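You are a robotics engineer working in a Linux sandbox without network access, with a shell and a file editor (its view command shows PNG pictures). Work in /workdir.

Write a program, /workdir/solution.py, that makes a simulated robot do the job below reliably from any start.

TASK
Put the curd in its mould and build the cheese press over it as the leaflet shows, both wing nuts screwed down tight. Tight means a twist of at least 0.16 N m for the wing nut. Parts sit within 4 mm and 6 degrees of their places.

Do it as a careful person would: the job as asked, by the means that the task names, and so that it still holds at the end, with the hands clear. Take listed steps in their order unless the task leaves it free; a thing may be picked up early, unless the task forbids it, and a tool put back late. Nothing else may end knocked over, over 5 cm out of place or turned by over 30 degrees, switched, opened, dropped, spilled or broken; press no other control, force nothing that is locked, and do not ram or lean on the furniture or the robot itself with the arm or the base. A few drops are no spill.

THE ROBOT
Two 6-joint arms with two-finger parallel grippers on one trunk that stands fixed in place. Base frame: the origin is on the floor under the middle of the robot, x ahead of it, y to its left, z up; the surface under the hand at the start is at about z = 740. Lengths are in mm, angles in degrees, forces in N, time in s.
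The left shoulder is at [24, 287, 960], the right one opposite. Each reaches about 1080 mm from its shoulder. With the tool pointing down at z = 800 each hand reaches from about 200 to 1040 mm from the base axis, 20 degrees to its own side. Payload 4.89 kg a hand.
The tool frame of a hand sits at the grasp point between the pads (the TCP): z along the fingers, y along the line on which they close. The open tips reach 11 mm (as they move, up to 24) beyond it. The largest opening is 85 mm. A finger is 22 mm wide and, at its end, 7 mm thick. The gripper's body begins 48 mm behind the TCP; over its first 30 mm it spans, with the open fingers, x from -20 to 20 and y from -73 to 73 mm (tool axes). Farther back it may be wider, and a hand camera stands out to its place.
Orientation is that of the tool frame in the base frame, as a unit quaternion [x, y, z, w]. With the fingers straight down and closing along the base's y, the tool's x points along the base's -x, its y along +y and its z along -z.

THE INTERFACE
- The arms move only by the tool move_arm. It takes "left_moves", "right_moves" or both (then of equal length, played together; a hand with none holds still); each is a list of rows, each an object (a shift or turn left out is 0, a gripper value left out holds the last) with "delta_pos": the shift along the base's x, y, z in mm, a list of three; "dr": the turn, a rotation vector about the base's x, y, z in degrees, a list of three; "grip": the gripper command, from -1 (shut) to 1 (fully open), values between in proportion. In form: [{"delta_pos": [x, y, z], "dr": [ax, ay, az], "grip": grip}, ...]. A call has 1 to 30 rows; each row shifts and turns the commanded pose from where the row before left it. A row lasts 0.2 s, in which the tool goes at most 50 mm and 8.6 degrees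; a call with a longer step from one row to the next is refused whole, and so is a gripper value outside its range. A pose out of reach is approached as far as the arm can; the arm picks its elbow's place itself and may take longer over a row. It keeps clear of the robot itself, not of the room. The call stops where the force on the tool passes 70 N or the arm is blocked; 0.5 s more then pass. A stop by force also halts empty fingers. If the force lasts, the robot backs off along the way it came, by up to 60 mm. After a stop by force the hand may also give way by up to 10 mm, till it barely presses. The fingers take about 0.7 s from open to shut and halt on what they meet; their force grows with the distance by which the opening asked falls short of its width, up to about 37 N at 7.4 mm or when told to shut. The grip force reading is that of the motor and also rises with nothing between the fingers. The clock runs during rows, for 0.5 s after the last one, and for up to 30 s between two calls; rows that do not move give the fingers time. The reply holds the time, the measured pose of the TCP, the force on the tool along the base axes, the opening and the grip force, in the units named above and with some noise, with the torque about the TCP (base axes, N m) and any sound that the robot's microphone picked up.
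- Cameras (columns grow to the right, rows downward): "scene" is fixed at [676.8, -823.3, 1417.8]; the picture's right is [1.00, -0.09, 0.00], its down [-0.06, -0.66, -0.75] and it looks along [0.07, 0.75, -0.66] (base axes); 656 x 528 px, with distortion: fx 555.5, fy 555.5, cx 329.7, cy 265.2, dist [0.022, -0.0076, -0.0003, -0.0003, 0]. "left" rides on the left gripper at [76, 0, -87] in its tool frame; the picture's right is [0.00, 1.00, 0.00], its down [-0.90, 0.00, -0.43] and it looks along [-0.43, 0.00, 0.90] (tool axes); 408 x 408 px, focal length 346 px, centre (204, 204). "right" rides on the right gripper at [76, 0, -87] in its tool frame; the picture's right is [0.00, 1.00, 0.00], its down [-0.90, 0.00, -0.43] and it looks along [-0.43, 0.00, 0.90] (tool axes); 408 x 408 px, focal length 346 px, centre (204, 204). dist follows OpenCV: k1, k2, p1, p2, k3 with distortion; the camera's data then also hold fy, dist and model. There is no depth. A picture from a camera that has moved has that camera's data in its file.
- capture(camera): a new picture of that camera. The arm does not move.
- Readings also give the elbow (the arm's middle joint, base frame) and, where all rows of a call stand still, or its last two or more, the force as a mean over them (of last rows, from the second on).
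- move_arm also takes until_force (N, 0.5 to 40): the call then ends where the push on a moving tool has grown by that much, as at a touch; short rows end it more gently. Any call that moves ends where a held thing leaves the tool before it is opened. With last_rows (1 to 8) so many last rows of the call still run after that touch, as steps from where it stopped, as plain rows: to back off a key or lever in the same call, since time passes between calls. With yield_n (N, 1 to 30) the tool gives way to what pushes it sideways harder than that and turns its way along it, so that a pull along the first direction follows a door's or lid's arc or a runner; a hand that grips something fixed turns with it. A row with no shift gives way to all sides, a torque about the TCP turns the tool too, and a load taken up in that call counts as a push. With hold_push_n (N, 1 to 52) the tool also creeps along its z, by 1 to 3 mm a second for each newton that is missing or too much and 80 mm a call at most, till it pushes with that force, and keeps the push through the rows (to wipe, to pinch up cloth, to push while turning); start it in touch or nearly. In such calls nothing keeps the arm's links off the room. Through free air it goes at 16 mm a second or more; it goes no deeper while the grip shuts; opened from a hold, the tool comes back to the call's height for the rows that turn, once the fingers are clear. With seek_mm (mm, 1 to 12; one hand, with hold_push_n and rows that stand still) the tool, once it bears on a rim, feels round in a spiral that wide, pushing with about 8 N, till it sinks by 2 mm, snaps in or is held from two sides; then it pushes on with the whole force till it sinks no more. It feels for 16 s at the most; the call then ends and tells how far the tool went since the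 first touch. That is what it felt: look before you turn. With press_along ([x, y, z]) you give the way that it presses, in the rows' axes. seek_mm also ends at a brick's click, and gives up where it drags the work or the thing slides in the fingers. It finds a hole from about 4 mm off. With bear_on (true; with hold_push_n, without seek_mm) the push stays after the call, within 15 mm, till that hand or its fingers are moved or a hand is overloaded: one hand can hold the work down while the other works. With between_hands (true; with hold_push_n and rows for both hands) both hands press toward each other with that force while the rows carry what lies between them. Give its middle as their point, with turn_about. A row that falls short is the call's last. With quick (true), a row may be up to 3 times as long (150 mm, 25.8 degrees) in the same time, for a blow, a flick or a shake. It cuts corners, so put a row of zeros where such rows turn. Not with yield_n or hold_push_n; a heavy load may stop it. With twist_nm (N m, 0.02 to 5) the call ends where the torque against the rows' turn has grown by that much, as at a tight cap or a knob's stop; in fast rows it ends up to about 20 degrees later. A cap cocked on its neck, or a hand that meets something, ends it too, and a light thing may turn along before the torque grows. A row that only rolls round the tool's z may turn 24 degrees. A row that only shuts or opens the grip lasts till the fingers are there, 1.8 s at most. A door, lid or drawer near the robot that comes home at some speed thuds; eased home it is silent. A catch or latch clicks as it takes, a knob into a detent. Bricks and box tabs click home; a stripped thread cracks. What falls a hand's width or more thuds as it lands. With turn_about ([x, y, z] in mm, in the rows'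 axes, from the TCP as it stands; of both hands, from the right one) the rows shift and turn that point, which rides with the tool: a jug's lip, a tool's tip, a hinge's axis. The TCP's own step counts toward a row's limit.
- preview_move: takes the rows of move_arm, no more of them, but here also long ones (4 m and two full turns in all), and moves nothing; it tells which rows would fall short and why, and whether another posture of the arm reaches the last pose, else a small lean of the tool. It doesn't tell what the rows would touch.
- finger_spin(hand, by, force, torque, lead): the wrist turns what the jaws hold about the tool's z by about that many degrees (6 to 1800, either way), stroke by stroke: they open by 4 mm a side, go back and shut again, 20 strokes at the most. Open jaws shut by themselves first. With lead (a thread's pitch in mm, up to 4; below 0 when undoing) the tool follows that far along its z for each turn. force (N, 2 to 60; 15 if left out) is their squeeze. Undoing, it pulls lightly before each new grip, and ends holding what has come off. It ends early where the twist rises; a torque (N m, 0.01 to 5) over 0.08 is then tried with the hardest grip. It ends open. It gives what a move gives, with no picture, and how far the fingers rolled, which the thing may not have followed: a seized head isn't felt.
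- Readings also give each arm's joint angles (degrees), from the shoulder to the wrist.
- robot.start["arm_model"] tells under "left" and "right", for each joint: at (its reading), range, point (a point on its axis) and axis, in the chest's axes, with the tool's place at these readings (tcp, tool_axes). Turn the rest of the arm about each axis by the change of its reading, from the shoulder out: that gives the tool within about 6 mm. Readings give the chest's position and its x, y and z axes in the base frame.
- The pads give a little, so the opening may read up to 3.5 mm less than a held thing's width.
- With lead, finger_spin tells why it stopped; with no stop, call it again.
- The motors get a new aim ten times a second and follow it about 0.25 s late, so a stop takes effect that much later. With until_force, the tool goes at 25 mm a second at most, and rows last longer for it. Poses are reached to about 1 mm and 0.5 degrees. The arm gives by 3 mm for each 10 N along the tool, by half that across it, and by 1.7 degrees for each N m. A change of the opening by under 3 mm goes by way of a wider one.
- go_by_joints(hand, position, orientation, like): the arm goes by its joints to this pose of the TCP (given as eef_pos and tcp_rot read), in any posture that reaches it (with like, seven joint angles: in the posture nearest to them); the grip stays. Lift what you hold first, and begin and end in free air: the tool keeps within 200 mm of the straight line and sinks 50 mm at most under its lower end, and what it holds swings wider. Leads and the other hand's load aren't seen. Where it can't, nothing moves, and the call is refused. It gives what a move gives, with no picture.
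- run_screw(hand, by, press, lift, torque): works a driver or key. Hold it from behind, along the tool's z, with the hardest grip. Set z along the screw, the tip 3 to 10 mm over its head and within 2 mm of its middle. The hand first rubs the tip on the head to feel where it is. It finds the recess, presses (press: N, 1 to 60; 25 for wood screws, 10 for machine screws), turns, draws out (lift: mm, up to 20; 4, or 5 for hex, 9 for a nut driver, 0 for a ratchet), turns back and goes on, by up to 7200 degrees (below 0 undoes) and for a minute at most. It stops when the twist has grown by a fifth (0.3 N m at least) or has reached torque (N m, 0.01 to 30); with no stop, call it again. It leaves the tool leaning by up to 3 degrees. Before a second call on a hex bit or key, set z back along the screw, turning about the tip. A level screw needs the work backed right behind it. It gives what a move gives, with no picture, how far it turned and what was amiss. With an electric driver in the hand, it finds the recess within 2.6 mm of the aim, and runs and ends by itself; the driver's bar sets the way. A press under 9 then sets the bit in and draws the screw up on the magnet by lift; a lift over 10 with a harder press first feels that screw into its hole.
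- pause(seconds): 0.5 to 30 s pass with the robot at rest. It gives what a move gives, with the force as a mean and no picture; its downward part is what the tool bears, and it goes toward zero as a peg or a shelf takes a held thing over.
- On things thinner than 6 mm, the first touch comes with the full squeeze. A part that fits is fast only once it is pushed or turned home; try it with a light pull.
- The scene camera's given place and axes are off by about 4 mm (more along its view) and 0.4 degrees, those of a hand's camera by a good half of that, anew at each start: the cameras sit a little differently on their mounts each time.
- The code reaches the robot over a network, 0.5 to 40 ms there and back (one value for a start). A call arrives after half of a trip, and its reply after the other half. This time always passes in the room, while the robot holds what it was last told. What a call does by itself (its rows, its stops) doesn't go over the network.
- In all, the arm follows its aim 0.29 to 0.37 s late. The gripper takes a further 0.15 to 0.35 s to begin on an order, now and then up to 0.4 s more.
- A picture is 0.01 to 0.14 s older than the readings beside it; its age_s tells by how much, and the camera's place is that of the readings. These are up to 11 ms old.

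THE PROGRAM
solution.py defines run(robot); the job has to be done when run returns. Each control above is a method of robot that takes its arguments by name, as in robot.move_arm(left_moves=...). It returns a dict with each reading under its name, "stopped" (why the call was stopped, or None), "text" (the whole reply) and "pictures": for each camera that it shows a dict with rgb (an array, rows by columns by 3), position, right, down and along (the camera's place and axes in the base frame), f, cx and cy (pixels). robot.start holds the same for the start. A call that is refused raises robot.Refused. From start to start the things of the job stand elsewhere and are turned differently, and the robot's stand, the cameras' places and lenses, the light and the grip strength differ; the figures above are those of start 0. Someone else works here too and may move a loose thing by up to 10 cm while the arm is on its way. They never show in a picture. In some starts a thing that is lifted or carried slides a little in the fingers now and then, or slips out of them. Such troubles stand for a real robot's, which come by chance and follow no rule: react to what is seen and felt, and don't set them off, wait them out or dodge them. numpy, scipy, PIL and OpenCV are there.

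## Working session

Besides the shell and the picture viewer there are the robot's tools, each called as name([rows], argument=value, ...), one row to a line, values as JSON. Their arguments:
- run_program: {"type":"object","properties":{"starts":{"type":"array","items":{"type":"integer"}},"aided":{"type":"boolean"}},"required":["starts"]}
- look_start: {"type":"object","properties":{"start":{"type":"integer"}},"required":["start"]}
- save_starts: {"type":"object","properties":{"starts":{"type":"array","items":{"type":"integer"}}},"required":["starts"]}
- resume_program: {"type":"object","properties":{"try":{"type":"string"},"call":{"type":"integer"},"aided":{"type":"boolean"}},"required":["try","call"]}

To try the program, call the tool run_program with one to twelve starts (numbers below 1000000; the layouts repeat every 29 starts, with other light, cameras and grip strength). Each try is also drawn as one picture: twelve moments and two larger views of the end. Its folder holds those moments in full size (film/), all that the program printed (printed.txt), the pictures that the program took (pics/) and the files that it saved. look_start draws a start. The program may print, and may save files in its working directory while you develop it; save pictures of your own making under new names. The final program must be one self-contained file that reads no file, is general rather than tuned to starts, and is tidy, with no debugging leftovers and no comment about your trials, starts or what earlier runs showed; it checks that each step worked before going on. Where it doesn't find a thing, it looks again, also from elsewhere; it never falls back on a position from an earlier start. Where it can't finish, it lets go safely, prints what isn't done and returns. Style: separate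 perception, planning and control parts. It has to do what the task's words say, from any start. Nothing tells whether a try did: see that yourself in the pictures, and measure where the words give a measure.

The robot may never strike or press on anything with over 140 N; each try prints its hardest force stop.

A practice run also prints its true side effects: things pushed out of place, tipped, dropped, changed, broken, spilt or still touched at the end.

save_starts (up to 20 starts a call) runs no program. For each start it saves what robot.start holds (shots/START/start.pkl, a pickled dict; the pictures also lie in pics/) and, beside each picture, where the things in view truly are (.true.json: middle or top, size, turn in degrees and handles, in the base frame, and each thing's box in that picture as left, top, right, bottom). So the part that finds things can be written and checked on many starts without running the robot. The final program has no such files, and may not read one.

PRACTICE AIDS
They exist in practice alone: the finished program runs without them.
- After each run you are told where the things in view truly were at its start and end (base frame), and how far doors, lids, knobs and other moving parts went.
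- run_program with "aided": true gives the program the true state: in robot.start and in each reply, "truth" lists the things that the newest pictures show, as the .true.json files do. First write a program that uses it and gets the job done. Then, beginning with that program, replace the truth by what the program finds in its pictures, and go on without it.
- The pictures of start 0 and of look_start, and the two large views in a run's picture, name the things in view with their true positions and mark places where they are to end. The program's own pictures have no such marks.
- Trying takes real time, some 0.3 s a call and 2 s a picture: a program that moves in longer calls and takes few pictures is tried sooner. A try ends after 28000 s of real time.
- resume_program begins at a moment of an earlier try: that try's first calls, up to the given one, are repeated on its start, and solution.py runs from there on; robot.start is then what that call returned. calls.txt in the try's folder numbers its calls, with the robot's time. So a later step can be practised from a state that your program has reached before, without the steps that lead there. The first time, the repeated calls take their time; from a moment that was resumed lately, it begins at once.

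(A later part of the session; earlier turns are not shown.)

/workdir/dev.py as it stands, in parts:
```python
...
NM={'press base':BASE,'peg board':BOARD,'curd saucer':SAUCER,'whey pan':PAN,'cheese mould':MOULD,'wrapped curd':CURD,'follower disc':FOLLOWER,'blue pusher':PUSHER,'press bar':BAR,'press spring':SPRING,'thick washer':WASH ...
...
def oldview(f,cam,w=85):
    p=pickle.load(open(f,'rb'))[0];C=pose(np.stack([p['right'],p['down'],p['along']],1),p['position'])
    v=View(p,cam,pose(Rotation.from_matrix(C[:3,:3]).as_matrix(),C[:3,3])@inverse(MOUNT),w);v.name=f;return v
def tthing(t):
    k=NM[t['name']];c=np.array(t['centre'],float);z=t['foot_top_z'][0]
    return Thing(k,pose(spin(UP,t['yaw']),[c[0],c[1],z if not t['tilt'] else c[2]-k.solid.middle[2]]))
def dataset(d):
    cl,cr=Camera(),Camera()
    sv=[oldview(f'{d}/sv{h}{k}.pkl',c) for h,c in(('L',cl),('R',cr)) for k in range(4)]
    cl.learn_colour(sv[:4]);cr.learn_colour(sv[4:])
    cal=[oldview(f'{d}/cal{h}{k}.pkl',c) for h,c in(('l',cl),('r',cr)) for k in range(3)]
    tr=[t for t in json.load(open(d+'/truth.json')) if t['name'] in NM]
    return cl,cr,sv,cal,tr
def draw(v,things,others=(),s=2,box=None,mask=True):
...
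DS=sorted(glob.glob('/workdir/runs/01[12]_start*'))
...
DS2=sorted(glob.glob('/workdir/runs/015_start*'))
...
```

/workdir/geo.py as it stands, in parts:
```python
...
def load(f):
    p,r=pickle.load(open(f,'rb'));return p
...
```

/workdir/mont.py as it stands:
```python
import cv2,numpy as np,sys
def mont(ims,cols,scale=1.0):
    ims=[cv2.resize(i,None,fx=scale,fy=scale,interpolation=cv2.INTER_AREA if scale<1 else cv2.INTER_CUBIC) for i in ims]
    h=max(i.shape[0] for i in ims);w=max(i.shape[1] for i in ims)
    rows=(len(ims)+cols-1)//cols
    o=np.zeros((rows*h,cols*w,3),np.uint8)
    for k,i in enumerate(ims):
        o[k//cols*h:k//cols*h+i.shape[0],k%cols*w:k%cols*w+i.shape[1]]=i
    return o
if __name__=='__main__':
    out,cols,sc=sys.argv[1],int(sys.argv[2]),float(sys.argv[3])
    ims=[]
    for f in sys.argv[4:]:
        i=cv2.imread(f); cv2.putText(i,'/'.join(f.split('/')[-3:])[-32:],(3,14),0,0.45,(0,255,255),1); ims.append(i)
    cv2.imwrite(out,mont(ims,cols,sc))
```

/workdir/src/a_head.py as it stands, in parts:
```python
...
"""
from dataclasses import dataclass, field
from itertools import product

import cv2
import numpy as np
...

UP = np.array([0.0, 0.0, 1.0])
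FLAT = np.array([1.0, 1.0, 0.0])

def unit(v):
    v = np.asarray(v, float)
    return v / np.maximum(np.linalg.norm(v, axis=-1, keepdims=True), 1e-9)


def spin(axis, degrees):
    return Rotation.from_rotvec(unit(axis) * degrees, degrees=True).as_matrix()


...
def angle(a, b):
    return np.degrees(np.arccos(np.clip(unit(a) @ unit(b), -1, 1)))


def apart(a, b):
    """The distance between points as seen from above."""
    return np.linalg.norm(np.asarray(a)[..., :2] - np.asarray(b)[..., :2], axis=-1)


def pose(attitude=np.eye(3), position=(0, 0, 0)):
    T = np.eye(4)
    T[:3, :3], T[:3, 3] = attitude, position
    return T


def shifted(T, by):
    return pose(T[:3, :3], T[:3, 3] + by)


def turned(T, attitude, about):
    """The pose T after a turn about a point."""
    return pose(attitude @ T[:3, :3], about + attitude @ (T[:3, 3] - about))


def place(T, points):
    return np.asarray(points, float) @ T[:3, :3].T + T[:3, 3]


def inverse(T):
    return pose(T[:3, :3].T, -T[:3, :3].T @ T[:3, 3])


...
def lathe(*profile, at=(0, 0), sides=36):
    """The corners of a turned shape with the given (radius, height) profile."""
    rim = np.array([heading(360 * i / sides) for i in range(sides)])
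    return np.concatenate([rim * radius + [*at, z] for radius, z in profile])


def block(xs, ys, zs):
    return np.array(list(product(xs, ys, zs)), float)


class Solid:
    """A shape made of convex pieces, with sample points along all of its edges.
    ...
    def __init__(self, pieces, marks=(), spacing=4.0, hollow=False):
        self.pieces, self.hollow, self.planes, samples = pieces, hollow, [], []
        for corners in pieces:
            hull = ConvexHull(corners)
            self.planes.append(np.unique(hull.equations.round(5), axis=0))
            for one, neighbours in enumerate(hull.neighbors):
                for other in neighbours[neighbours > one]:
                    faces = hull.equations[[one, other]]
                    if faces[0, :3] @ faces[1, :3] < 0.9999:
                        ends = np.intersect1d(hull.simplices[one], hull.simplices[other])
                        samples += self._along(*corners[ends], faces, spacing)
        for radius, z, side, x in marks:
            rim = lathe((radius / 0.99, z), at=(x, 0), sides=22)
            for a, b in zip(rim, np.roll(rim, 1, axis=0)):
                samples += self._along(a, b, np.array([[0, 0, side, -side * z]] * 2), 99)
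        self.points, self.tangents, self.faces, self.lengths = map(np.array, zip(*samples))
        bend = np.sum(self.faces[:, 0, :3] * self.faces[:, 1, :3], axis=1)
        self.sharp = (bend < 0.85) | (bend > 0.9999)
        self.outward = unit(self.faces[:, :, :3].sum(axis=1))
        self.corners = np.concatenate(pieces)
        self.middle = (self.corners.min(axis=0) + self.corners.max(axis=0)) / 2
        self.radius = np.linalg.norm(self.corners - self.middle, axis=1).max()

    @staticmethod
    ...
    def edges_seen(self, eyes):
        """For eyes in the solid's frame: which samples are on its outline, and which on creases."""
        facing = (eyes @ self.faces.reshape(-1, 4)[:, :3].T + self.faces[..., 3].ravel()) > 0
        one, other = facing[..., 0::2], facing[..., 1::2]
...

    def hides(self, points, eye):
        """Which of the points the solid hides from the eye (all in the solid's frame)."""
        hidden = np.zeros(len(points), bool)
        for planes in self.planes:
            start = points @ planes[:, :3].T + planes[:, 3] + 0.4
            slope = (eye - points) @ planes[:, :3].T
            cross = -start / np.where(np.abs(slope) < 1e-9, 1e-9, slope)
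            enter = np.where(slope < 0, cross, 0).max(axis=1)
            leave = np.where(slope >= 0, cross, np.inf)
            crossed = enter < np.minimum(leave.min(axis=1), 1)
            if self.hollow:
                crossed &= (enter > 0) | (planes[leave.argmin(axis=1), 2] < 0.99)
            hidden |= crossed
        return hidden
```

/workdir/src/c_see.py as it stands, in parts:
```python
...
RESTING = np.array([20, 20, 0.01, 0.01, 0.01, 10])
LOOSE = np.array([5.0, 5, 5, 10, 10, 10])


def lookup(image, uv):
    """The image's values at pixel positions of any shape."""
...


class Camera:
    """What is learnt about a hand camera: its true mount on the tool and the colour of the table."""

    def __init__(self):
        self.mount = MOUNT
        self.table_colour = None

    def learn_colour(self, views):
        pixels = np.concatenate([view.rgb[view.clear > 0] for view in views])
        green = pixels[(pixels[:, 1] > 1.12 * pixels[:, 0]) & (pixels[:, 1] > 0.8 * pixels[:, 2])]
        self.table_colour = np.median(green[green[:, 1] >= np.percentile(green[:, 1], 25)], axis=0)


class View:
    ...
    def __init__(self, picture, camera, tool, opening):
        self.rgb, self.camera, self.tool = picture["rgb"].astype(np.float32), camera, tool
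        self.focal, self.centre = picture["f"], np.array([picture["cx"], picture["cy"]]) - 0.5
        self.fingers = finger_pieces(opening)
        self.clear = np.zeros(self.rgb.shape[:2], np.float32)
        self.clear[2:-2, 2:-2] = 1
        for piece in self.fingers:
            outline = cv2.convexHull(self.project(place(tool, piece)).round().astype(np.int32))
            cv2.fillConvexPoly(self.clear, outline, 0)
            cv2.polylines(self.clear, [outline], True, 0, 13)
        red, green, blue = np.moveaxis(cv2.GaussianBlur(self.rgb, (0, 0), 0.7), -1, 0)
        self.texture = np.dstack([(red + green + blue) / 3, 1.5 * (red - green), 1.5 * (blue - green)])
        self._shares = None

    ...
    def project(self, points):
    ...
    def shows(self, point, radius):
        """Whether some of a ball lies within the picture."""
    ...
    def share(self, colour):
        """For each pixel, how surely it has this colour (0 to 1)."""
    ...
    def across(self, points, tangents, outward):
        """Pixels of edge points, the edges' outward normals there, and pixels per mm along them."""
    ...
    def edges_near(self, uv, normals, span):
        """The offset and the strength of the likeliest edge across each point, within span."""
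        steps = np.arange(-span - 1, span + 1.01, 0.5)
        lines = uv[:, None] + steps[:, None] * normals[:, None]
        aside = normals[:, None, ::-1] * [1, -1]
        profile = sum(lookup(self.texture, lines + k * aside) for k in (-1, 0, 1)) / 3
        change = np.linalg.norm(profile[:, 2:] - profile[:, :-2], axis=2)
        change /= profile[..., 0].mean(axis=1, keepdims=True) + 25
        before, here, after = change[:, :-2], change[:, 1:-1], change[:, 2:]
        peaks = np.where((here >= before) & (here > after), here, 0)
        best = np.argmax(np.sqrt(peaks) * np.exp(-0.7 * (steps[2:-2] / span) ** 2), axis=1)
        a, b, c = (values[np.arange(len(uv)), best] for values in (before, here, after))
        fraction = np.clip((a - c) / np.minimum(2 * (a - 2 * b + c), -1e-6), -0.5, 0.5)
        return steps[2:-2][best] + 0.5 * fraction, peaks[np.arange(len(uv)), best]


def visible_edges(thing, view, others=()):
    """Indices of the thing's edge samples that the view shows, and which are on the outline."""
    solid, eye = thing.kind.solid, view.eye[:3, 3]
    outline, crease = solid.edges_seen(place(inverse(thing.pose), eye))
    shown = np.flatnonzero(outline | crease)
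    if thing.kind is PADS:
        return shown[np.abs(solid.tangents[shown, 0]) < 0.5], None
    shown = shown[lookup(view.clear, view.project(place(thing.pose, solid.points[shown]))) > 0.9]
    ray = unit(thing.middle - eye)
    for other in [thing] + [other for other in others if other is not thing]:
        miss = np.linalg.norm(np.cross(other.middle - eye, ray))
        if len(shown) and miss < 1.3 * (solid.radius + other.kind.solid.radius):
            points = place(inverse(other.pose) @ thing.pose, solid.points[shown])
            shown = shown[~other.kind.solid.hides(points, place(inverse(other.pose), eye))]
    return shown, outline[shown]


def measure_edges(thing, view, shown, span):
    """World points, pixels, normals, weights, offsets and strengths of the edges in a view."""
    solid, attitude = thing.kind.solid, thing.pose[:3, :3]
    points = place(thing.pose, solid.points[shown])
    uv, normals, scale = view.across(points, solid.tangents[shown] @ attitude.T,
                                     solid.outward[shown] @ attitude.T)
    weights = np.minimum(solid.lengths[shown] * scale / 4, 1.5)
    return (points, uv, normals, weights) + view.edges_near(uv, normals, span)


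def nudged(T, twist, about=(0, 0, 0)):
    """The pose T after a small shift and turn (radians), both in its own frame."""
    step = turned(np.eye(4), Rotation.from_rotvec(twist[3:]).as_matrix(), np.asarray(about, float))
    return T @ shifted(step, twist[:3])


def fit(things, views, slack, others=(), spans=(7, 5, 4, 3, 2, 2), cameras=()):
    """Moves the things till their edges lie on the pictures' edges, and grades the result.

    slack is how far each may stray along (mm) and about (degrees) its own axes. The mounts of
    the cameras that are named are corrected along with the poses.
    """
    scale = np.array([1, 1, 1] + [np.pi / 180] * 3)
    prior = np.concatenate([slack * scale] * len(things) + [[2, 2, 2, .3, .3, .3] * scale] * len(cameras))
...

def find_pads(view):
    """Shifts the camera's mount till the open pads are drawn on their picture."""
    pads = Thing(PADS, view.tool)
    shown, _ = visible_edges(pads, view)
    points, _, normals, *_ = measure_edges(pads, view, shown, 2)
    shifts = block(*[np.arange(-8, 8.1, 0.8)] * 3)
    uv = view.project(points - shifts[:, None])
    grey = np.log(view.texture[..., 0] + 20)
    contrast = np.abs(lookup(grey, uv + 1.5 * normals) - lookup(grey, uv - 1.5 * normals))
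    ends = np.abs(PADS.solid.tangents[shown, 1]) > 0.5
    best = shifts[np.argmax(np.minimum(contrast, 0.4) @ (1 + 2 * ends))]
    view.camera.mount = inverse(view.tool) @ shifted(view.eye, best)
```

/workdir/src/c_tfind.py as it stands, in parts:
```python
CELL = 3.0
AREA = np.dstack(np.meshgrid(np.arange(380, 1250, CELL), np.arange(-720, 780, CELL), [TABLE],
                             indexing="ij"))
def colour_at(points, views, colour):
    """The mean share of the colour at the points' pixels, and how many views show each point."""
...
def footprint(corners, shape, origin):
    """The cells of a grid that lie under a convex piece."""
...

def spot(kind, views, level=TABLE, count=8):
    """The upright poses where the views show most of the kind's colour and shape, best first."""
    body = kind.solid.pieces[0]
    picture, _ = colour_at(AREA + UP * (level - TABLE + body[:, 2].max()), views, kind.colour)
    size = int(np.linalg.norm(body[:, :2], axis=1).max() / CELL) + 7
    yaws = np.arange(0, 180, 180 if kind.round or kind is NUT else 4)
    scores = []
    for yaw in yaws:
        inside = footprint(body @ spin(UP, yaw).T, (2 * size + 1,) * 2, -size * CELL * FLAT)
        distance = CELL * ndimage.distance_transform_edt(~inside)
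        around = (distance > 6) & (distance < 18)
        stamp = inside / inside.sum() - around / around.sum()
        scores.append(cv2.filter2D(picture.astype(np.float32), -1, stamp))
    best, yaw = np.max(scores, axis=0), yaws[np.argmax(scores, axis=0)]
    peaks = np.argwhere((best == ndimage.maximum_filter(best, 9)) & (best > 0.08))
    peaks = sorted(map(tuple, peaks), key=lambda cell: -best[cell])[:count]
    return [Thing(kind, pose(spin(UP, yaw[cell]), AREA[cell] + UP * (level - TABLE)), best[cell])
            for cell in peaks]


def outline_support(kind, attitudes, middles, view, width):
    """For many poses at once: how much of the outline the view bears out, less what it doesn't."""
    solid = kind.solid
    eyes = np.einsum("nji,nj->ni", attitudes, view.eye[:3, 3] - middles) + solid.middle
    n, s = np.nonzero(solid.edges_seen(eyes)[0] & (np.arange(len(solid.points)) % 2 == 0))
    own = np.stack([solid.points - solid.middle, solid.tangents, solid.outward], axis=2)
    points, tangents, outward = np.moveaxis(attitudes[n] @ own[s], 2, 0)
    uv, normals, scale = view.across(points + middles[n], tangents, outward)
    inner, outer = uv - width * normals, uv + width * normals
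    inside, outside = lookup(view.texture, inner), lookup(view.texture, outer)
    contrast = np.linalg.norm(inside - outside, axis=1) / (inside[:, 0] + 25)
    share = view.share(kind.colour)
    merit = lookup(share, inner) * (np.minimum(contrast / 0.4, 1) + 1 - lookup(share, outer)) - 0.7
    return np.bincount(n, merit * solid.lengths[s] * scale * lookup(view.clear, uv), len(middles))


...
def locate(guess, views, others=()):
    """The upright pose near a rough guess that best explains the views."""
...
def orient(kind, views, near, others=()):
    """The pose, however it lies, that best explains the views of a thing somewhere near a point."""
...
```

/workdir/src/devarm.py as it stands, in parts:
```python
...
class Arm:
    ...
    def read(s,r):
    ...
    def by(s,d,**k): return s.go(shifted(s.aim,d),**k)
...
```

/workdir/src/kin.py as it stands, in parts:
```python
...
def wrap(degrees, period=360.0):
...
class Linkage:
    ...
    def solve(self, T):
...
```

View /workdir/tmp/m.png

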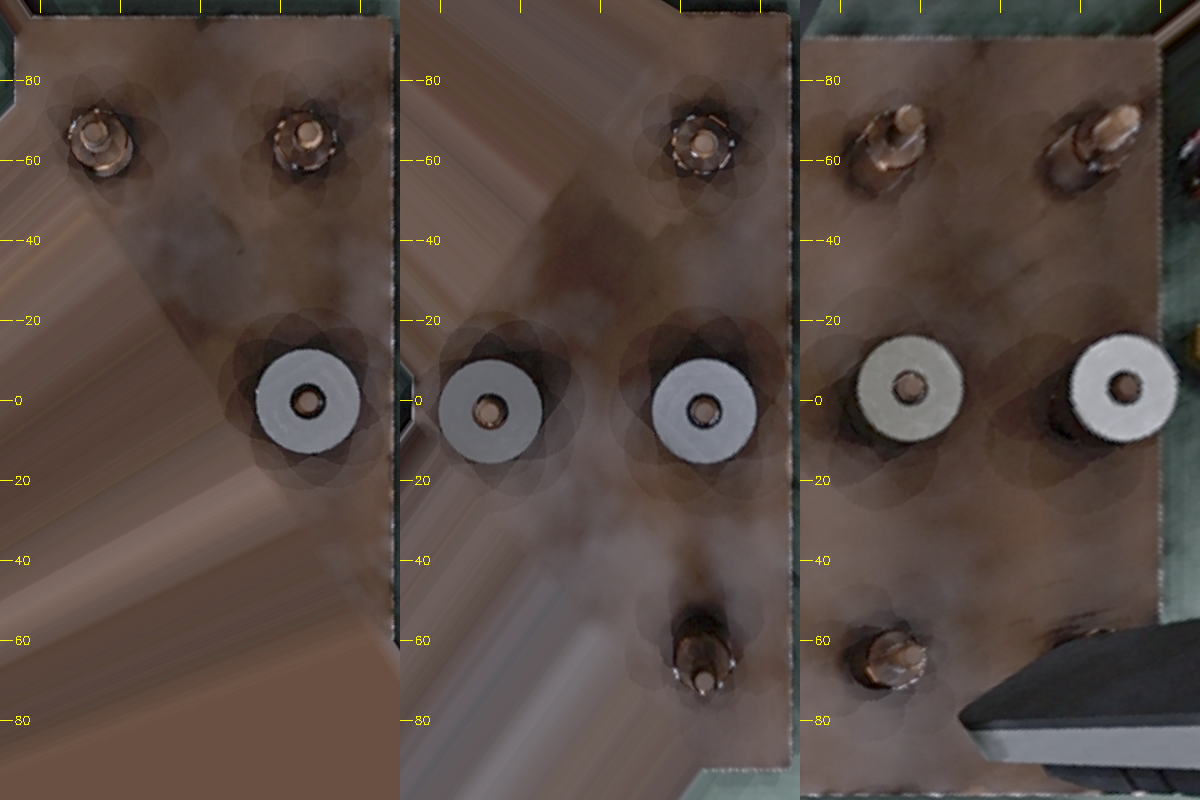

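```bash
cd /workdir && python3 - <<'E'
p='src/a_head.py';s=open(p).read()
s=s.replace('''from dataclasses import dataclass, field
from itertools import product
''','''from dataclasses import dataclass
from functools import lru_cache
from itertools import product
''')
s=s.replace('''UP = np.array([0.0, 0.0, 1.0])
FLAT''','''X, Y, UP = np.eye(3)
FLAT''')
s=s.replace('''def pose(attitude''','''def wrap(degrees, period=360):
    return (degrees + period / 2) % period - period / 2


def pose(attitude''')
s=s.replace('''def turned(T,''','''def backed(tool, by):
    """The tool's pose after it has drawn back along its fingers."""
    return shifted(tool, -by * tool[:3, 2])


def turned(T,''')
s=s.replace('''        self.radius = np.linalg.norm(self.corners - self.middle, axis=1).max()
''','''        self.half = self.corners.max(axis=0) - self.middle
        self.radius = np.linalg.norm(self.corners - self.middle, axis=1).max()
''')
s=s.replace('''    def hides(self''','''    def distance(self, points, limit):
        """About how near the points come to the solid (in its frame), if nearer than limit."""
        points = points[np.all(np.abs(points - self.middle) < self.half + limit, axis=1)]
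        return min((points @ planes[:, :3].T + planes[:, 3]).max(axis=1).min(initial=limit)
                   for planes in self.planes)

    def hides(self''')
open(p,'w').write(s)
E
cat > src/b_cat.py <<'E'

# ------------------------------------------------------------------------------------------------
# Catalogue: the parts (origin in the middle of the underside, z up), the hand and the leaflet
# ------------------------------------------------------------------------------------------------

TABLE = 740.0
ROD_X, ROD_TOP, PEG_SHOULDER = 77.0, 219.0, 18.0


@dataclass(eq=False)
class Kind:
    name: str
    colour: str
    solid: Solid
    round: bool = True
    reversible: bool = False


def wing(side):
    outline = [(6.5, 1.5), (10.5, 3.5), (21, 14.5), (20.5, 22), (13.5, 22), (6.5, 12)]
    return np.array([(side * x, y, z) for x, z in outline for y in (-1.8, 1.8)])


def bore(radius, top, bottom=0, x=0):
    return [(radius, top, 1, x), (radius, bottom, -1, x)]


BASE = Kind("base", "dark wood", Solid(
    [block((-104.6, 104.6), (-61.6, 61.6), (1, 34))]
    + [lathe((4, 34), (4, ROD_TOP), at=(x, 0), sides=12) for x in (-ROD_X, ROD_X)],
    [(44.5, 36.5, 1, 0), (48.5, 36.5, 1, 0)], 5), round=False)
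BOARD = Kind("peg board", "dark wood", Solid(
    [block((-99.5, 99.5), (-49.5, 49.5), (0, 10))]), round=False)
PEG = Kind("peg", "dark wood", Solid(
    [lathe((8, 10), (8, PEG_SHOULDER), sides=12), lathe((3, PEG_SHOULDER), (3, 24), sides=8)]))
PEG_PLACES = block((-65, 0, 65), (-26, 26), (0,))
SAUCER = Kind("saucer", "grey", Solid([lathe((36, 0), (59, 12))], hollow=True))
PAN = Kind("pan", "grey", Solid([lathe((42, 0), (52, 21))], hollow=True))
MOULD = Kind("mould", "grey", Solid(
    [lathe((34.5, 0), (34.5, 74))], [(31.5, 74, 1, 0)], hollow=True))
CURD = Kind("curd", "cream", Solid(
    [lathe((24, 0), (28.5, 5), (28.5, 49), (24, 54))]), reversible=True)
FOLLOWER = Kind("follower", "pale wood", Solid(
    [lathe((28.6, 0), (29.4, 12)), lathe((7, 12), (7, 30), (5, 33), sides=18)], spacing=3))
PUSHER = Kind("pusher", "blue", Solid(
    [lathe((23, 0), (23, 36))], bore(7.3, 36), 3), reversible=True)
BAR = Kind("bar", "pale wood", Solid(
    [block((-98, 98), (-16, 16), (0, 16))], bore(4.4, 16, x=-ROD_X) + bore(4.4, 16, x=ROD_X)),
    round=False, reversible=True)
SPRING = Kind("spring", "red", Solid(
    [lathe((8.5, 0.5), (8.5, 27.5), sides=24)], bore(5.5, 27.5, 0.5), 2), reversible=True)
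WASHER = Kind("washer", "grey", Solid(
    [lathe((12.5, 0), (12.5, 5))], bore(4.2, 5), 2.5), reversible=True)
NUT = Kind("wing nut", "brass", Solid(
    [lathe((8, 0), (8, 12), sides=24), wing(1), wing(-1)], bore(3.6, 12), 2), round=False)
PITCH = 1.25


@dataclass(eq=False)
class Thing:
    kind: Kind
    pose: np.ndarray
    quality: float = 0.0

    @property
    def middle(self):
        return place(self.pose, self.kind.solid.middle)

    @property
    def corners(self):
        return place(self.pose, self.kind.solid.corners)

    @property
    def tilt(self):
        return angle(self.pose[:3, 2], UP)

    @property
    def flipped(self):
        """The pose with the other end up."""
        return turned(self.pose, spin(self.pose[:3, 0], 180), self.middle)

    def distance(self, points, limit):
        return self.kind.solid.distance(place(inverse(self.pose), points), limit)

    def gap(self, other, limit):
        """About how much air there is between two things, if less than limit."""
        sizes = self.kind.solid.radius + other.kind.solid.radius
        if np.linalg.norm(self.middle - other.middle) > sizes + limit:
            return limit
        return min(a.kind.solid.distance(place(inverse(a.pose) @ b.pose, b.kind.solid.points), limit)
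                   for a, b in ((self, other), (other, self)))


@dataclass(eq=False)
class Seat:
    """A step of the leaflet. Heights are above the table: level is that of the part's underside
    in its place, entry that of the rim or tip which it has to get past."""
    kind: Kind
    level: float
    entry: float
    x: float = 0.0
    centred_on: Kind = BASE
    tips_above: float = 0.0
    part: Thing = None


def leaflet():
    """The steps in their order."""
    def pair(kind, level, **more):
        return [Seat(kind, level, ROD_TOP, x, **more) for x in (-ROD_X, ROD_X)]

    return [Seat(PAN, 34, 38), Seat(MOULD, 38, 56),
            Seat(CURD, 42, 112, centred_on=MOULD, tips_above=114),
            Seat(FOLLOWER, 96, 112, centred_on=MOULD), Seat(PUSHER, 108, 129, centred_on=FOLLOWER),
            Seat(BAR, 144, ROD_TOP), *pair(SPRING, 160), Seat(BAR, 188, ROD_TOP),
            *pair(WASHER, 204, tips_above=205), *pair(NUT, 209)]


MOUNT = pose(spin(Y, -25.47) @ spin(UP, 90), (76, 0, -86.7))
WIDE_OPEN = 85.0


def tip_reach(opening):
    """How far the finger tips stand out beyond the TCP at this opening."""
    return -32.8 + np.sqrt(57.0 ** 2 - (opening / 2 - 5.8) ** 2)


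def finger_pieces(opening):
    """The pads and knuckles at this opening, as convex pieces in the tool frame."""
    half, tip = opening / 2, tip_reach(opening)
    pad = np.concatenate([block((-11, 11), (half, half + 7), (tip,)),
                          block((-11, 11), (half, half + 12.5), (tip - 7, tip - 38))])
    knuckle = np.concatenate([block((-14, 14), (half, half + 15), (tip - 34,)),
                              block((-20, 20), (half - 4, half + 31), (tip - 45,)),
                              block((-20, 20), (half - 4, 45 + 0.33 * opening), (-48, -78))])
    return [piece * [1, side, 1] for piece in (pad, knuckle) for side in (1, -1)]


@lru_cache(maxsize=None)
def hand(opening):
    """The whole hand with its camera, at an opening in whole mm."""
    body = [block((-22, 22), (-45, 45), (-48, -98)), lathe((42, -96), (42, -205), sides=12),
            block((20, 100), (-18, 18), (-76, -115)), block((-58, -20), (-18, 18), (-78, -120))]
    return Kind("hand", "grey", Solid(finger_pieces(opening) + body, spacing=7))


PADS = Kind("open pads", "grey", Solid(
    [np.concatenate([block((11,), (44, 49.1), (-26.7, 10.8)),
                     block((-11,), (42.5, 49.1), (-26.7, 10.8))]) * [1, side, 1]
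     for side in (1, -1)], spacing=1.5))

E
python3 - <<'E'
p='/workdir/src/c_see.py';s=open(p).read()
i=s.index('def visible_edges');j=s.index('def find_pads')
s=s[:i]+'''def visible_edges(thing, view, others=()):
    """Indices of the thing's edge samples that the view shows, and which are on the outline."""
    solid, eye = thing.kind.solid, view.eye[:3, 3]
    outline, crease = solid.edges_seen(place(inverse(thing.pose), eye))
    shown = np.flatnonzero(outline | crease)
    if thing.kind is PADS:
        return shown[np.abs(solid.tangents[shown, 0]) < 0.5], None
    shown = shown[lookup(view.clear, view.project(place(thing.pose, solid.points[shown]))) > 0.9]
    ray = unit(thing.middle - eye)
    for other in [thing] + [other for other in others if other is not thing]:
        miss = np.linalg.norm(np.cross(other.middle - eye, ray))
        if len(shown) and miss < 1.3 * (solid.radius + other.kind.solid.radius):
            points = place(inverse(other.pose) @ thing.pose, solid.points[shown])
            shown = shown[~other.kind.solid.hides(points, place(inverse(other.pose), eye))]
    return shown, outline[shown]


def zoom(thing, view):
    """By how much to widen tolerances in pixels for a thing that is seen from close by."""
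    distance = np.linalg.norm(thing.middle - view.eye[:3, 3])
    return 1.0 if thing.kind is PADS else max(1.0, 0.6 * view.focal / distance)


def measure_edges(thing, view, shown, span):
    """World points, pixels, normals, weights, offsets and strengths of the edges in a view."""
    solid, attitude = thing.kind.solid, thing.pose[:3, :3]
    points = place(thing.pose, solid.points[shown])
    uv, normals, scale = view.across(points, solid.tangents[shown] @ attitude.T,
                                     solid.outward[shown] @ attitude.T)
    weights = np.minimum(solid.lengths[shown] * scale / 4, 1.5)
    return (points, uv, normals, weights) + view.edges_near(uv, normals, span)


def painted(solid):
    """Which edge samples have the kind's colour: all but those of the base's steel rods."""
    return solid.points[:, 2] < 80


def nudged(T, twist, about=(0, 0, 0)):
    """The pose T after a small shift and turn (radians), both in its own frame."""
    step = turned(np.eye(4), Rotation.from_rotvec(twist[3:]).as_matrix(), np.asarray(about, float))
    return T @ shifted(step, twist[:3])


def fit(things, views, slack, others=(), spans=(7, 5, 4, 3, 2, 2), cameras=()):
    """Moves the things till their edges lie on the pictures' edges, and grades the result.

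    slack is how far each may stray along (mm) and about (degrees) its own axes. The mounts of
    the cameras that are named are corrected along with the poses.
    """
    prior = np.concatenate([slack] * len(things) + [MOUNTED] * len(cameras))
    prior = prior * np.resize([1, 1, 1] + [np.pi / 180] * 3, len(prior))
    strayed = np.zeros(len(prior))
    sights = [(thing, view) for thing, view in product(things, views)
              if view.shows(thing.middle, thing.kind.solid.radius)]
    sights += [(Thing(PADS, view.tool), view) for view in views if view.camera in cameras]
    for span in spans:
        lhs, rhs = np.diag(prior ** -2.0), -strayed * prior ** -2.0
        for thing, view in sights:
            shown, _ = visible_edges(thing, view, others)
            if len(shown) < 6:
                continue
            wide = span * zoom(thing, view)
            points, uv, normals, weights, offsets, strengths = measure_edges(thing, view, shown, wide)
            local = place(inverse(view.eye), points)
            pull = np.column_stack([normals * view.focal, np.sum(normals * (view.centre - uv), axis=1)])
            pull /= local[:, 2:]
            rows = np.zeros((len(shown), len(prior)))
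            if thing in things:
                own = pull @ view.eye[:3, :3].T @ thing.pose[:3, :3]
                levers = thing.kind.solid.points[shown] - thing.kind.solid.middle
                i = 6 * things.index(thing)
                rows[:, i:i + 6] = np.hstack([own, np.cross(levers, own)])
            if view.camera in cameras:
                j = 6 * (len(things) + cameras.index(view.camera))
                rows[:, j:j + 6] = -np.hstack([pull, np.cross(local, pull)])
            weights = weights * np.minimum(strengths / 0.12, 1) / (1 + (2.5 * offsets / wide) ** 2)
            weights *= (span / wide) ** 2
            lhs += rows.T @ (rows * weights[:, None])
            rhs += rows.T @ (offsets * weights)
        step = np.linalg.solve(lhs, rhs)
        strayed += step
        for thing, twist in zip(things, step.reshape(-1, 6)):
            thing.pose = nudged(thing.pose, twist, thing.kind.solid.middle)
        for camera, twist in zip(cameras, step.reshape(-1, 6)[len(things):]):
            camera.mount = nudged(camera.mount, twist)
    for thing in things:
        thing.quality = grade(thing, views, others)


def grade(thing, views, others=()):
    """How well the pictures bear out the thing at its pose (0 to 1), by edges and by colour."""
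    edges, colours = np.array([0.0, 3.0]), np.array([0.0, 1.0])
    for view in views:
        shown, outline = visible_edges(thing, view, others)
        if len(shown) >= 6:
            wide = 2 * zoom(thing, view)
            _, uv, normals, weights, offsets, strengths = measure_edges(thing, view, shown, wide)
            found = np.minimum(strengths / 0.1, 1) * np.exp(-(offsets / (0.75 * wide)) ** 2)
            inside = lookup(view.share(thing.kind.colour), uv - 1.25 * wide * normals)
            outline = outline & painted(thing.kind.solid)[shown]
            edges += found @ weights, weights.sum()
            colours += inside @ (weights * outline), weights @ outline
    return edges[0] / edges[1] * min(1.0, colours[0] / colours[1] / 0.6)


'''+s[j:]
s=s.replace('''LOOSE = np.array([5.0, 5, 5, 10, 10, 10])
''','''LOOSE = np.array([5.0, 5, 5, 10, 10, 10])
MOUNTED = np.array([2.0, 2, 2, 0.3, 0.3, 0.3])
''')
s=s.replace("steps = np.arange(-span - 1, span + 1.01, 0.5)","steps = np.arange(-round(2 * span) - 2, round(2 * span) + 3) / 2")
open(p,'w').write(s)
p='/workdir/src/c_tfind.py';s=open(p).read()
s=s.replace('''def spot(kind, views, level=TABLE, count=8):
    """The upright poses where the views show most of the kind's colour and shape, best first."""
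    body = kind.solid.pieces[0]
    picture, _ = colour_at(AREA + UP * (level - TABLE + body[:, 2].max()), views, kind.colour)''','''def spot(kind, views, allowed, raised=0.0):
    """The upright poses where the views show most of the kind's colour and shape, best first."""
    body = kind.solid.pieces[0]
    picture, _ = colour_at(AREA + UP * (raised + body[:, 2].max()), views, kind.colour)''')
s=s.replace('''    best, yaw = np.max(scores, axis=0), yaws[np.argmax(scores, axis=0)]''','''    best, yaw = np.max(scores, axis=0) * allowed, yaws[np.argmax(scores, axis=0)]''')
s=s.replace('''    peaks = sorted(map(tuple, peaks), key=lambda cell: -best[cell])[:count]
    return [Thing(kind, pose(spin(UP, yaw[cell]), AREA[cell] + UP * (level - TABLE)), best[cell])
            for cell in peaks]''','''    return [Thing(kind, pose(spin(UP, yaw[cell]), AREA[cell] + UP * raised), best[cell])
            for cell in sorted(map(tuple, peaks), key=lambda cell: -best[cell])]''')
s=s.replace('''    n, s = np.nonzero(solid.edges_seen(eyes)[0] & (np.arange(len(solid.points)) % 2 == 0))''','''    used = painted(solid) & (np.arange(len(solid.points)) % 2 == 0)
    n, s = np.nonzero(solid.edges_seen(eyes)[0] & used)''')
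s+='''

def recognise(guess, views, others=()):
    """The pose of a thing that stands or lies near the guess; exactly upright if it is about so."""
    kind = guess.kind
    thing = orient(kind, views, guess.middle, others)
    if kind.reversible and thing.tilt > 90:
        thing.pose = thing.flipped
    standing = [locate(guess, views, others)]
    if thing.tilt < 15:
        upright = Thing(kind, levelled(thing.pose, thing.middle))
        fit([upright], views, UPRIGHT, others, spans=(3, 2, 2))
        standing.append(upright)
    best = max(standing, key=lambda option: option.quality)
    return best if best.quality > thing.quality - 0.04 else thing


def levelled(T, about, leaving=0.0):
    """The pose T turned the shortest way till its z axis is upright, or as far off as is left."""
    axis = np.cross(T[:3, 2], UP) + 1e-6 * T[:3, 0]
    return turned(T, spin(axis, max(0.0, angle(T[:3, 2], UP) - leaving)), about)


class Bench:
    """What stands where: the table top, the things on it, and room left by whatever else is there.

    The maps are over the cells of AREA; inland and room are distances from the table's edge and
    from the fixtures, such as the leaflet, of which only the ground plan is known.
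    """

    def __init__(self, views):
        green = [colour_at(AREA, [view], "table")[0] for view in views]
        self.bare = np.max(green, axis=0) > 0.5
        patches, _ = ndimage.label(ndimage.binary_opening(self.bare, iterations=3))
        largest = patches == np.argmax(np.bincount(patches.ravel())[1:]) + 1
        top = footprint(AREA[largest], largest.shape, AREA[0, 0])
        self.inland = CELL * ndimage.distance_transform_edt(top)
        self.room = np.full(top.shape, 1000.0)
        self.things = []

    def all_of(self, kind):
        return [thing for thing in self.things if thing.kind is kind]

    def is_taken(self, guess, but=None):
        """Whether a known thing already accounts for the place of this one."""
        def inside(a, b):
            body = a.kind.solid.planes[0]
            return (body[:, :3] @ place(inverse(a.pose), b.middle) + body[:, 3]).max() < 1

        return any(inside(thing, guess) or inside(guess, thing)
                   or (thing.kind is guess.kind and np.linalg.norm(thing.middle - guess.middle) < 15)
                   for thing in self.things if thing is not but and thing.kind is not PEG)

    def guesses(self, kind, views, raised=0.0):
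        """Places on the table, within the arms' reach, that look like this kind of thing."""
        allowed = (self.inland > 0) & (self.room > 0) & (AREA[..., 0] < 1100)
        return spot(kind, views, allowed, raised)

    def enter_standing(self, wanted, views):
        """Adds the best finds among things that stand upright, up to the wanted numbers."""
        finds = []
        for kind, count in wanted.items():
            if len(self.all_of(kind)) < count:
                guesses = self.guesses(kind, views, PEG_SHOULDER * (kind is WASHER))
                finds += [locate(guess, views) for guess in guesses[:3 + 2 * count]]
        for thing in sorted(finds, key=lambda thing: -thing.quality):
            needed = len(self.all_of(thing.kind)) < wanted[thing.kind]
            if needed and thing.quality > 0.5 + 0.12 * (thing.kind is WASHER) and not self.is_taken(thing):
                self.things.append(thing)

    def enter_fixtures(self, views):
        """Adds the board's pegs, and marks as fixtures all large things that have no name."""
        for board in self.all_of(BOARD):
            self.things += [Thing(PEG, pose(position=at)) for at in place(board.pose, PEG_PLACES)]
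        shown = np.zeros(self.bare.shape, bool)
        for view in views:
            unexplained = view.clear.copy()
            for thing in self.things:
                for piece in thing.kind.solid.pieces:
                    blank(unexplained, view.project(place(thing.pose, piece)))
            shown |= lookup(unexplained, view.project(AREA)) > 0.5
        odd = shown & ~self.bare & (self.inland > 0)
        cores = CELL * ndimage.distance_transform_edt(odd) > 21
        if cores.any():
            self.room = CELL * ndimage.distance_transform_edt(~cores) - 24

    def at(self, chart, points):
        """The values of one of the maps under these points."""
        cells = np.round((points[..., :2] - AREA[0, 0, :2]) / CELL).astype(int)
        return chart[tuple(np.moveaxis(np.clip(cells, 0, np.array(chart.shape) - 1), -1, 0))]

    def room_at(self, points):
        """How far points are from the fixtures, which lean away from the robot and are not tall."""
        heights = points[:, 2] - TABLE
        room = self.at(self.room, points - 0.45 * heights[:, None] * X)
        return np.maximum(room, heights - 290)
'''
open(p,'w').write(s)
p='/workdir/src/c_see.py';s=open(p).read()
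s=s.replace('''            outline = cv2.convexHull(self.project(place(tool, piece)).round().astype(np.int32))
            cv2.fillConvexPoly(self.clear, outline, 0)
            cv2.polylines(self.clear, [outline], True, 0, 13)
''','''            blank(self.clear, self.project(place(tool, piece)))
''')
s=s.replace('''        self.fingers = finger_pieces(opening)
''','').replace("for piece in self.fingers:","for piece in finger_pieces(opening):")
s=s.replace('''class Camera:''','''def blank(mask, uv):
    """Zeroes the mask within the hull of the pixels and a margin around it."""
    outline = cv2.convexHull(uv.round().astype(np.int32))
    cv2.fillConvexPoly(mask, outline, 0)
    cv2.polylines(mask, [outline], True, 0, 13)


class Camera:''')
s=s.replace('''LOOSE = np.array''','''UPRIGHT = np.array([5, 5, 3, 0.01, 0.01, 10])
LOOSE = np.array''')
open(p,'w').write(s)
E
cat > tmp/bench.py <<'E'
exec(open('dev.py').read())
sel=sys.argv[2:];ims=[]
W={BASE:1,BOARD:1,SAUCER:1,PAN:1,MOULD:1,CURD:1,FOLLOWER:1,PUSHER:1,BAR:2,WASHER:2}
for d in DS2+DS:
    if sel and not any(d.endswith('start'+x) for x in sel): continue
    cl,cr,sv,cal,tr=(dataset2 if d in DS2 else dataset)(d)
    find_pads(sv[0]);find_pads(sv[4]);t0=time.time();out=[]
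    b=Bench(sv);b.enter_standing(W,sv);q0={t:t.quality for t in b.things}
    fit(b.things,sv+cal,RESTING,b.things,spans=(5,4,3,3,2,2),cameras=[cl,cr]);b.enter_fixtures(sv)
    for k,n in W.items():
        T=[np.array(t['centre']) for t in tr if NM[t['name']] is k];f=b.all_of(k)
        e=[min(apart(t.middle,u) for u in T) if T else -1 for t in f]
        out.append(('!!' if len(f)<n or max(e)>3 else '')+k.name[:3]+' '+'/'.join('%.2f'%q0[t] for t in f)+(' e=%s'%np.round(e) if e and max(e)>3 else ''))
    for k in(SPRING,NUT):
        T=[np.array(t['centre']) for t in tr if NM[t['name']] is k]
        out.append(k.name[:3]+' '+''.join('+' if min(apart(g.middle,u) for u in T)<22 else '-' for g in b.guesses(k,sv)[:4]))
    print(d[-3:],'%.0fs'%(time.time()-t0),' '.join(out),flush=True)
    im=np.dstack([(b.room<=0)*255,(b.inland>0)*90+b.bare*60,np.zeros(b.bare.shape)]).astype(np.uint8)
    for t in b.things: im[footprint(place(t.pose,t.kind.solid.pieces[0]),b.bare.shape,AREA[0,0]),2]=255
    ims.append(im)
cv2.imwrite(sys.argv[1],mont(ims,4,0.7))
E
export OMP_NUM_THREADS=1 OPENBLAS_NUM_THREADS=1; (python3 tmp/bench.py tmp/m1.png 0 17 24 3 11 16 19 21 > tmp/o1.txt 2>&1 &  python3 tmp/bench.py tmp/m.png 30 33 35 37 38 39 42 43 47 49 56 58 > tmp/o2.txt 2>&1; wait); cat tmp/o1.txt tmp/o2.txt
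```

```text
rt0 11s bas 0.69 peg 0.79 sau 0.76 pan 0.79 mou 0.70 cur 0.77 fol 0.71 pus 0.71 bar 0.92/0.88 was 0.81/0.80 spr ++ win ++--
t17 8s bas 0.74 peg 0.78 sau 0.80 pan 0.83 mou 0.73 cur 0.72 fol 0.72 pus 0.73 bar 0.88/0.86 was 0.85/0.83 spr ++-- win ++--
t24 9s bas 0.76 peg 0.82 sau 0.85 pan 0.83 mou 0.72 cur 0.78 fol 0.76 pus 0.85 bar 0.84/0.83 was 0.83/0.80 spr ++- win ++--
rt3 11s bas 0.70 peg 0.82 sau 0.85 pan 0.79 mou 0.74 cur 0.78 fol 0.76 pus 0.88 bar 0.92/0.89 was 0.82/0.79 spr ++ win ++--
t11 11s bas 0.70 peg 0.73 sau 0.78 pan 0.86 mou 0.75 cur 0.83 fol 0.77 pus 0.80 bar 0.75/0.75 was 0.78/0.76 spr ++ win ++--
t16 9s bas 0.62 peg 0.70 sau 0.79 pan 0.84 mou 0.75 cur 0.75 fol 0.77 pus 0.74 bar 0.81/0.78 was 0.86/0.83 spr ++ win ++--
t17 10s bas 0.73 peg 0.79 sau 0.82 pan 0.84 mou 0.73 cur 0.73 fol 0.72 pus 0.77 bar 0.91/0.89 was 0.86/0.84 spr ++- win ++--
t19 10s bas 0.61 peg 0.70 sau 0.71 pan 0.81 mou 0.70 cur 0.70 !!fol 0.77 e=[3.] !!pus 0.67 e=[3.] bar 0.89/0.81 was 0.81/0.79 spr ++- win ++--
t21 8s bas 0.71 !!peg  sau 0.67 pan 0.62 mou 0.72 cur 0.75 fol 0.66 pus 0.83 bar 0.75/0.69 was 0.78/0.75 spr ++ win ++--
rt3 8s bas 0.66 peg 0.82 sau 0.83 pan 0.77 mou 0.76 cur 0.76 fol 0.77 pus 0.88 bar 0.92/0.89 was 0.85/0.80 spr ++ win ++--
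t30 10s bas 0.74 peg 0.76 sau 0.85 pan 0.88 mou 0.76 cur 0.85 fol 0.77 pus 0.91 bar 0.91/0.82 was 0.85/0.78 spr ++ win ++--
t33 11s bas 0.75 peg 0.74 sau 0.80 pan 0.80 mou 0.76 cur 0.76 fol 0.75 pus 0.86 bar 0.83/0.75 was 0.84/0.83 spr ++- win ++--
t35 7s bas 0.68 peg 0.81 sau 0.77 pan 0.84 mou 0.68 cur 0.80 fol 0.78 pus 0.92 bar 0.89/0.78 was 0.77/0.77 spr ++- win ++--
t37 10s bas 0.62 peg 0.56 sau 0.84 pan 0.86 mou 0.79 cur 0.61 fol 0.80 pus 0.83 bar 0.77/0.72 was 0.82/0.81 spr ++ win ++--
t38 11s bas 0.72 peg 0.73 sau 0.82 pan 0.79 mou 0.70 cur 0.80 fol 0.76 pus 0.81 bar 0.85/0.81 was 0.84/0.78 spr ++ win ++--
t39 12s bas 0.61 peg 0.68 sau 0.85 pan 0.78 mou 0.70 cur 0.70 fol 0.78 pus 0.84 bar 0.79/0.76 was 0.83/0.80 spr ++- win ++--
t42 11s bas 0.64 peg 0.82 sau 0.80 pan 0.75 mou 0.68 cur 0.70 fol 0.70 pus 0.80 bar 0.87/0.86 was 0.84/0.82 spr ++- win ++--
t43 10s bas 0.69 peg 0.77 sau 0.82 pan 0.79 mou 0.68 cur 0.81 fol 0.81 pus 0.82 bar 0.88/0.80 was 0.84/0.81 spr ++ win ++--
t47 9s bas 0.57 peg 0.67 sau 0.86 pan 0.84 mou 0.75 cur 0.72 fol 0.55 pus 0.91 bar 0.83/0.71 was 0.76/0.73 spr ++- win ++--
t49 8s bas 0.77 peg 0.81 sau 0.79 pan 0.81 mou 0.72 cur 0.83 fol 0.71 pus 0.83 bar 0.90/0.87 was 0.80/0.79 spr ++- win ++--
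t56 9s bas 0.75 peg 0.75 sau 0.69 pan 0.73 mou 0.70 cur 0.66 fol 0.69 pus 0.76 bar 0.87/0.68 was 0.81/0.80 spr ++- win ++--
t58 11s bas 0.71 peg 0.76 sau 0.78 pan 0.80 mou 0.79 cur 0.79 fol 0.78 pus 0.88 bar 0.88/0.85 was 0.82/0.81 spr ++- win ++--
```

View /workdir/tmp/m.png

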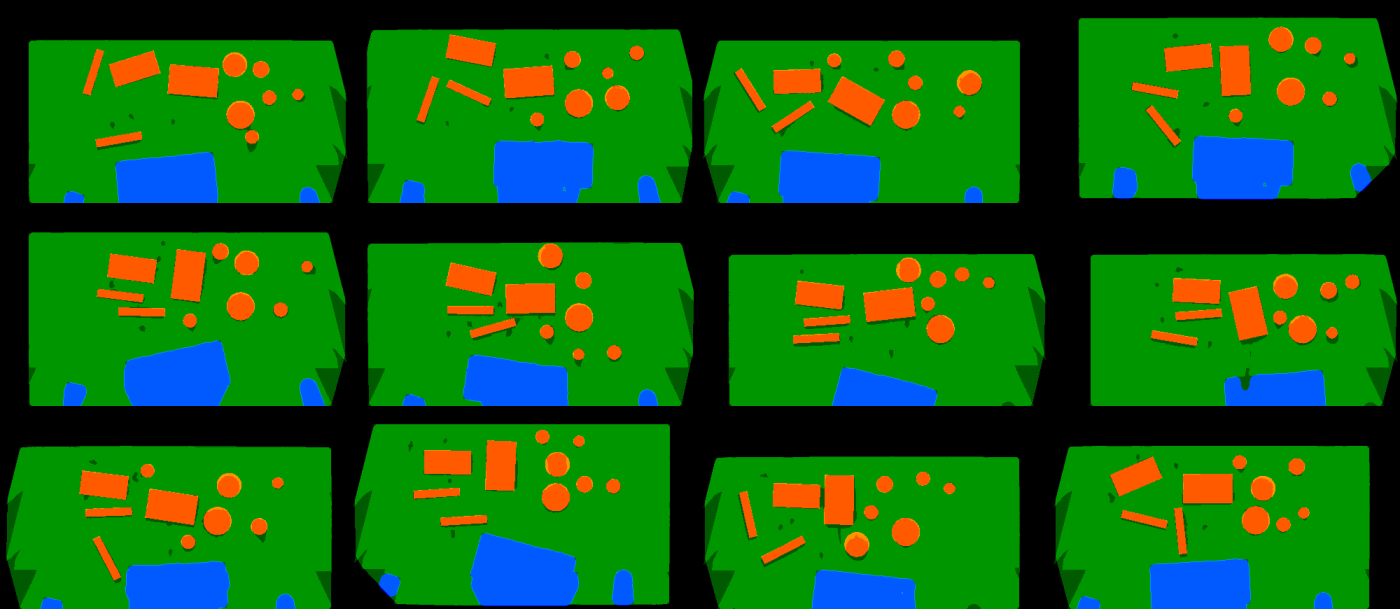

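```bash
cd /workdir && cat > tmp/ori.py <<'E'
exec(open('dev.py').read())
sel=sys.argv[2:];ims=[]
for d in DS:
    if sel and not any(d.endswith('start'+x) for x in sel): continue
    cl,cr,sv,cal,tr=dataset(d)
    find_pads(sv[4]);th=[tthing(t) for t in tr if NM[t['name']] in(BASE,BAR,BOARD,WASHER)]
    fit(th,sv[4:]+cal[3:],RESTING,th,spans=(5,3,2),cameras=[cr])
    for f in sorted(glob.glob(d+'/cl?.json')):
        t=json.load(open(f));vs=[oldview(g,cr) for g in sorted(glob.glob(f[:-5]+'_?.pkl'))]
        if len(vs)<2: continue
        k=NM[t['name']];t0=time.time()
        g=Thing(k,pose(position=[t['centre'][0]+9,t['centre'][1]-7,TABLE]))
        r=recognise(g,vs,th)
        print(d[-2:],f[-6],k.name[-3:],'q%.2f'%r.quality,'tilt %.0f/%d'%(r.tilt,t['tilt']),'e',(r.middle-t['centre']).round(1),'low %.1f'%r.corners[:,2].min(),'%.1fs'%(time.time()-t0),flush=True)
        for v in vs:
            im=draw(v,[r],th,2,(r.middle,80),False);cv2.putText(im,d[-2:]+' '+f[-6],(2,12),0,.45,(255,255,255));ims.append(im)
cv2.imwrite(sys.argv[1],mont(ims,8,1))
E
export OMP_NUM_THREADS=1 OPENBLAS_NUM_THREADS=1; (python3 tmp/ori.py tmp/m1.png 17 3 11 16 19 21 > tmp/o1.txt 2>&1 &  python3 tmp/ori.py tmp/m.png 30 33 35 37 38 39 42 43 47 49 56 58 > tmp/o2.txt 2>&1; wait); cat tmp/o1.txt tmp/o2.txt
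```

```text
11 0 nut q0.71 tilt 38/43 e [-0.2 -0.   0.6] low 741.0 0.7s
16 0 nut q0.74 tilt 0/0 e [-0.4 -0.3  0. ] low 740.0 0.7s
16 1 nut q0.72 tilt 89/90 e [-0.9 -0.6  0.5] low 740.3 0.7s
17 0 nut q0.81 tilt 13/12 e [0.  0.6 0.5] low 740.0 0.7s
17 1 nut q0.79 tilt 9/7 e [-0.2  0.6  0.7] low 740.6 0.8s
19 0 ing q0.66 tilt 90/90 e [0.5 0.3 1.8] low 741.4 0.4s
19 1 nut q0.73 tilt 92/90 e [ 0.5 -0.4  0.5] low 740.5 0.8s
19 2 nut q0.74 tilt 118/119 e [ 0.4 -0.   1.1] low 740.5 0.8s
21 0 ing q0.84 tilt 0/0 e [-0.4  0.  -2.1] low 748.4 0.3s
21 1 nut q0.60 tilt 67/50 e [-2.  -0.3  1. ] low 738.1 0.5s
t3 0 ing q0.80 tilt 0/0 e [-0.2 -0.9  1.2] low 757.7 0.6s
t3 1 nut q0.57 tilt 0/15 e [ 1.2 -0.6 -2. ] low 740.0 0.7s
30 0 nut q0.81 tilt 0/0 e [ 0.4 -0.5  0. ] low 740.0 0.7s
30 1 nut q0.50 tilt 96/0 e [5.7 3.1 0.8] low 740.2 0.5s
33 0 nut q0.82 tilt 0/0 e [ 0.3 -0.1  0.8] low 740.8 0.7s
33 1 nut q0.82 tilt 0/0 e [0.6 0.3 0. ] low 756.0 0.7s
35 0 nut q0.58 tilt 91/0 e [ 2.2  2.5 -2. ] low 747.8 0.6s
37 0 ing q0.73 tilt 0/0 e [-0.   0.4 -0.9] low 755.6 0.5s
37 1 nut q0.75 tilt 4/6 e [-0.2 -0.1 -2.5] low 738.0 0.7s
38 0 ing q0.75 tilt 89/90 e [ 0.9 -0.1  0.9] low 740.4 0.5s
39 0 nut q0.75 tilt 0/0 e [-0.5  0.6  0.2] low 740.2 0.6s
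42 0 ing q0.77 tilt 0/0 e [-1.1 -0.7  1.3] low 757.8 0.6s
43 0 nut q0.52 tilt 13/0 e [-1.3  0.3  8.4] low 746.9 0.7s
47 0 nut q0.71 tilt 118/119 e [0.3 1.1 0.8] low 740.2 0.7s
49 0 ing q0.76 tilt 89/90 e [-0.9  0.4  1.2] low 740.5 0.5s
56 0 nut q0.79 tilt 0/0 e [-0.3  0.3 -1.5] low 738.5 0.7s
58 0 nut q0.75 tilt 0/0 e [-0.4  0.3  0.5] low 740.5 0.7s
58 1 nut q0.73 tilt 118/119 e [-0.6  0.1  1.8] low 741.2 0.7s
```

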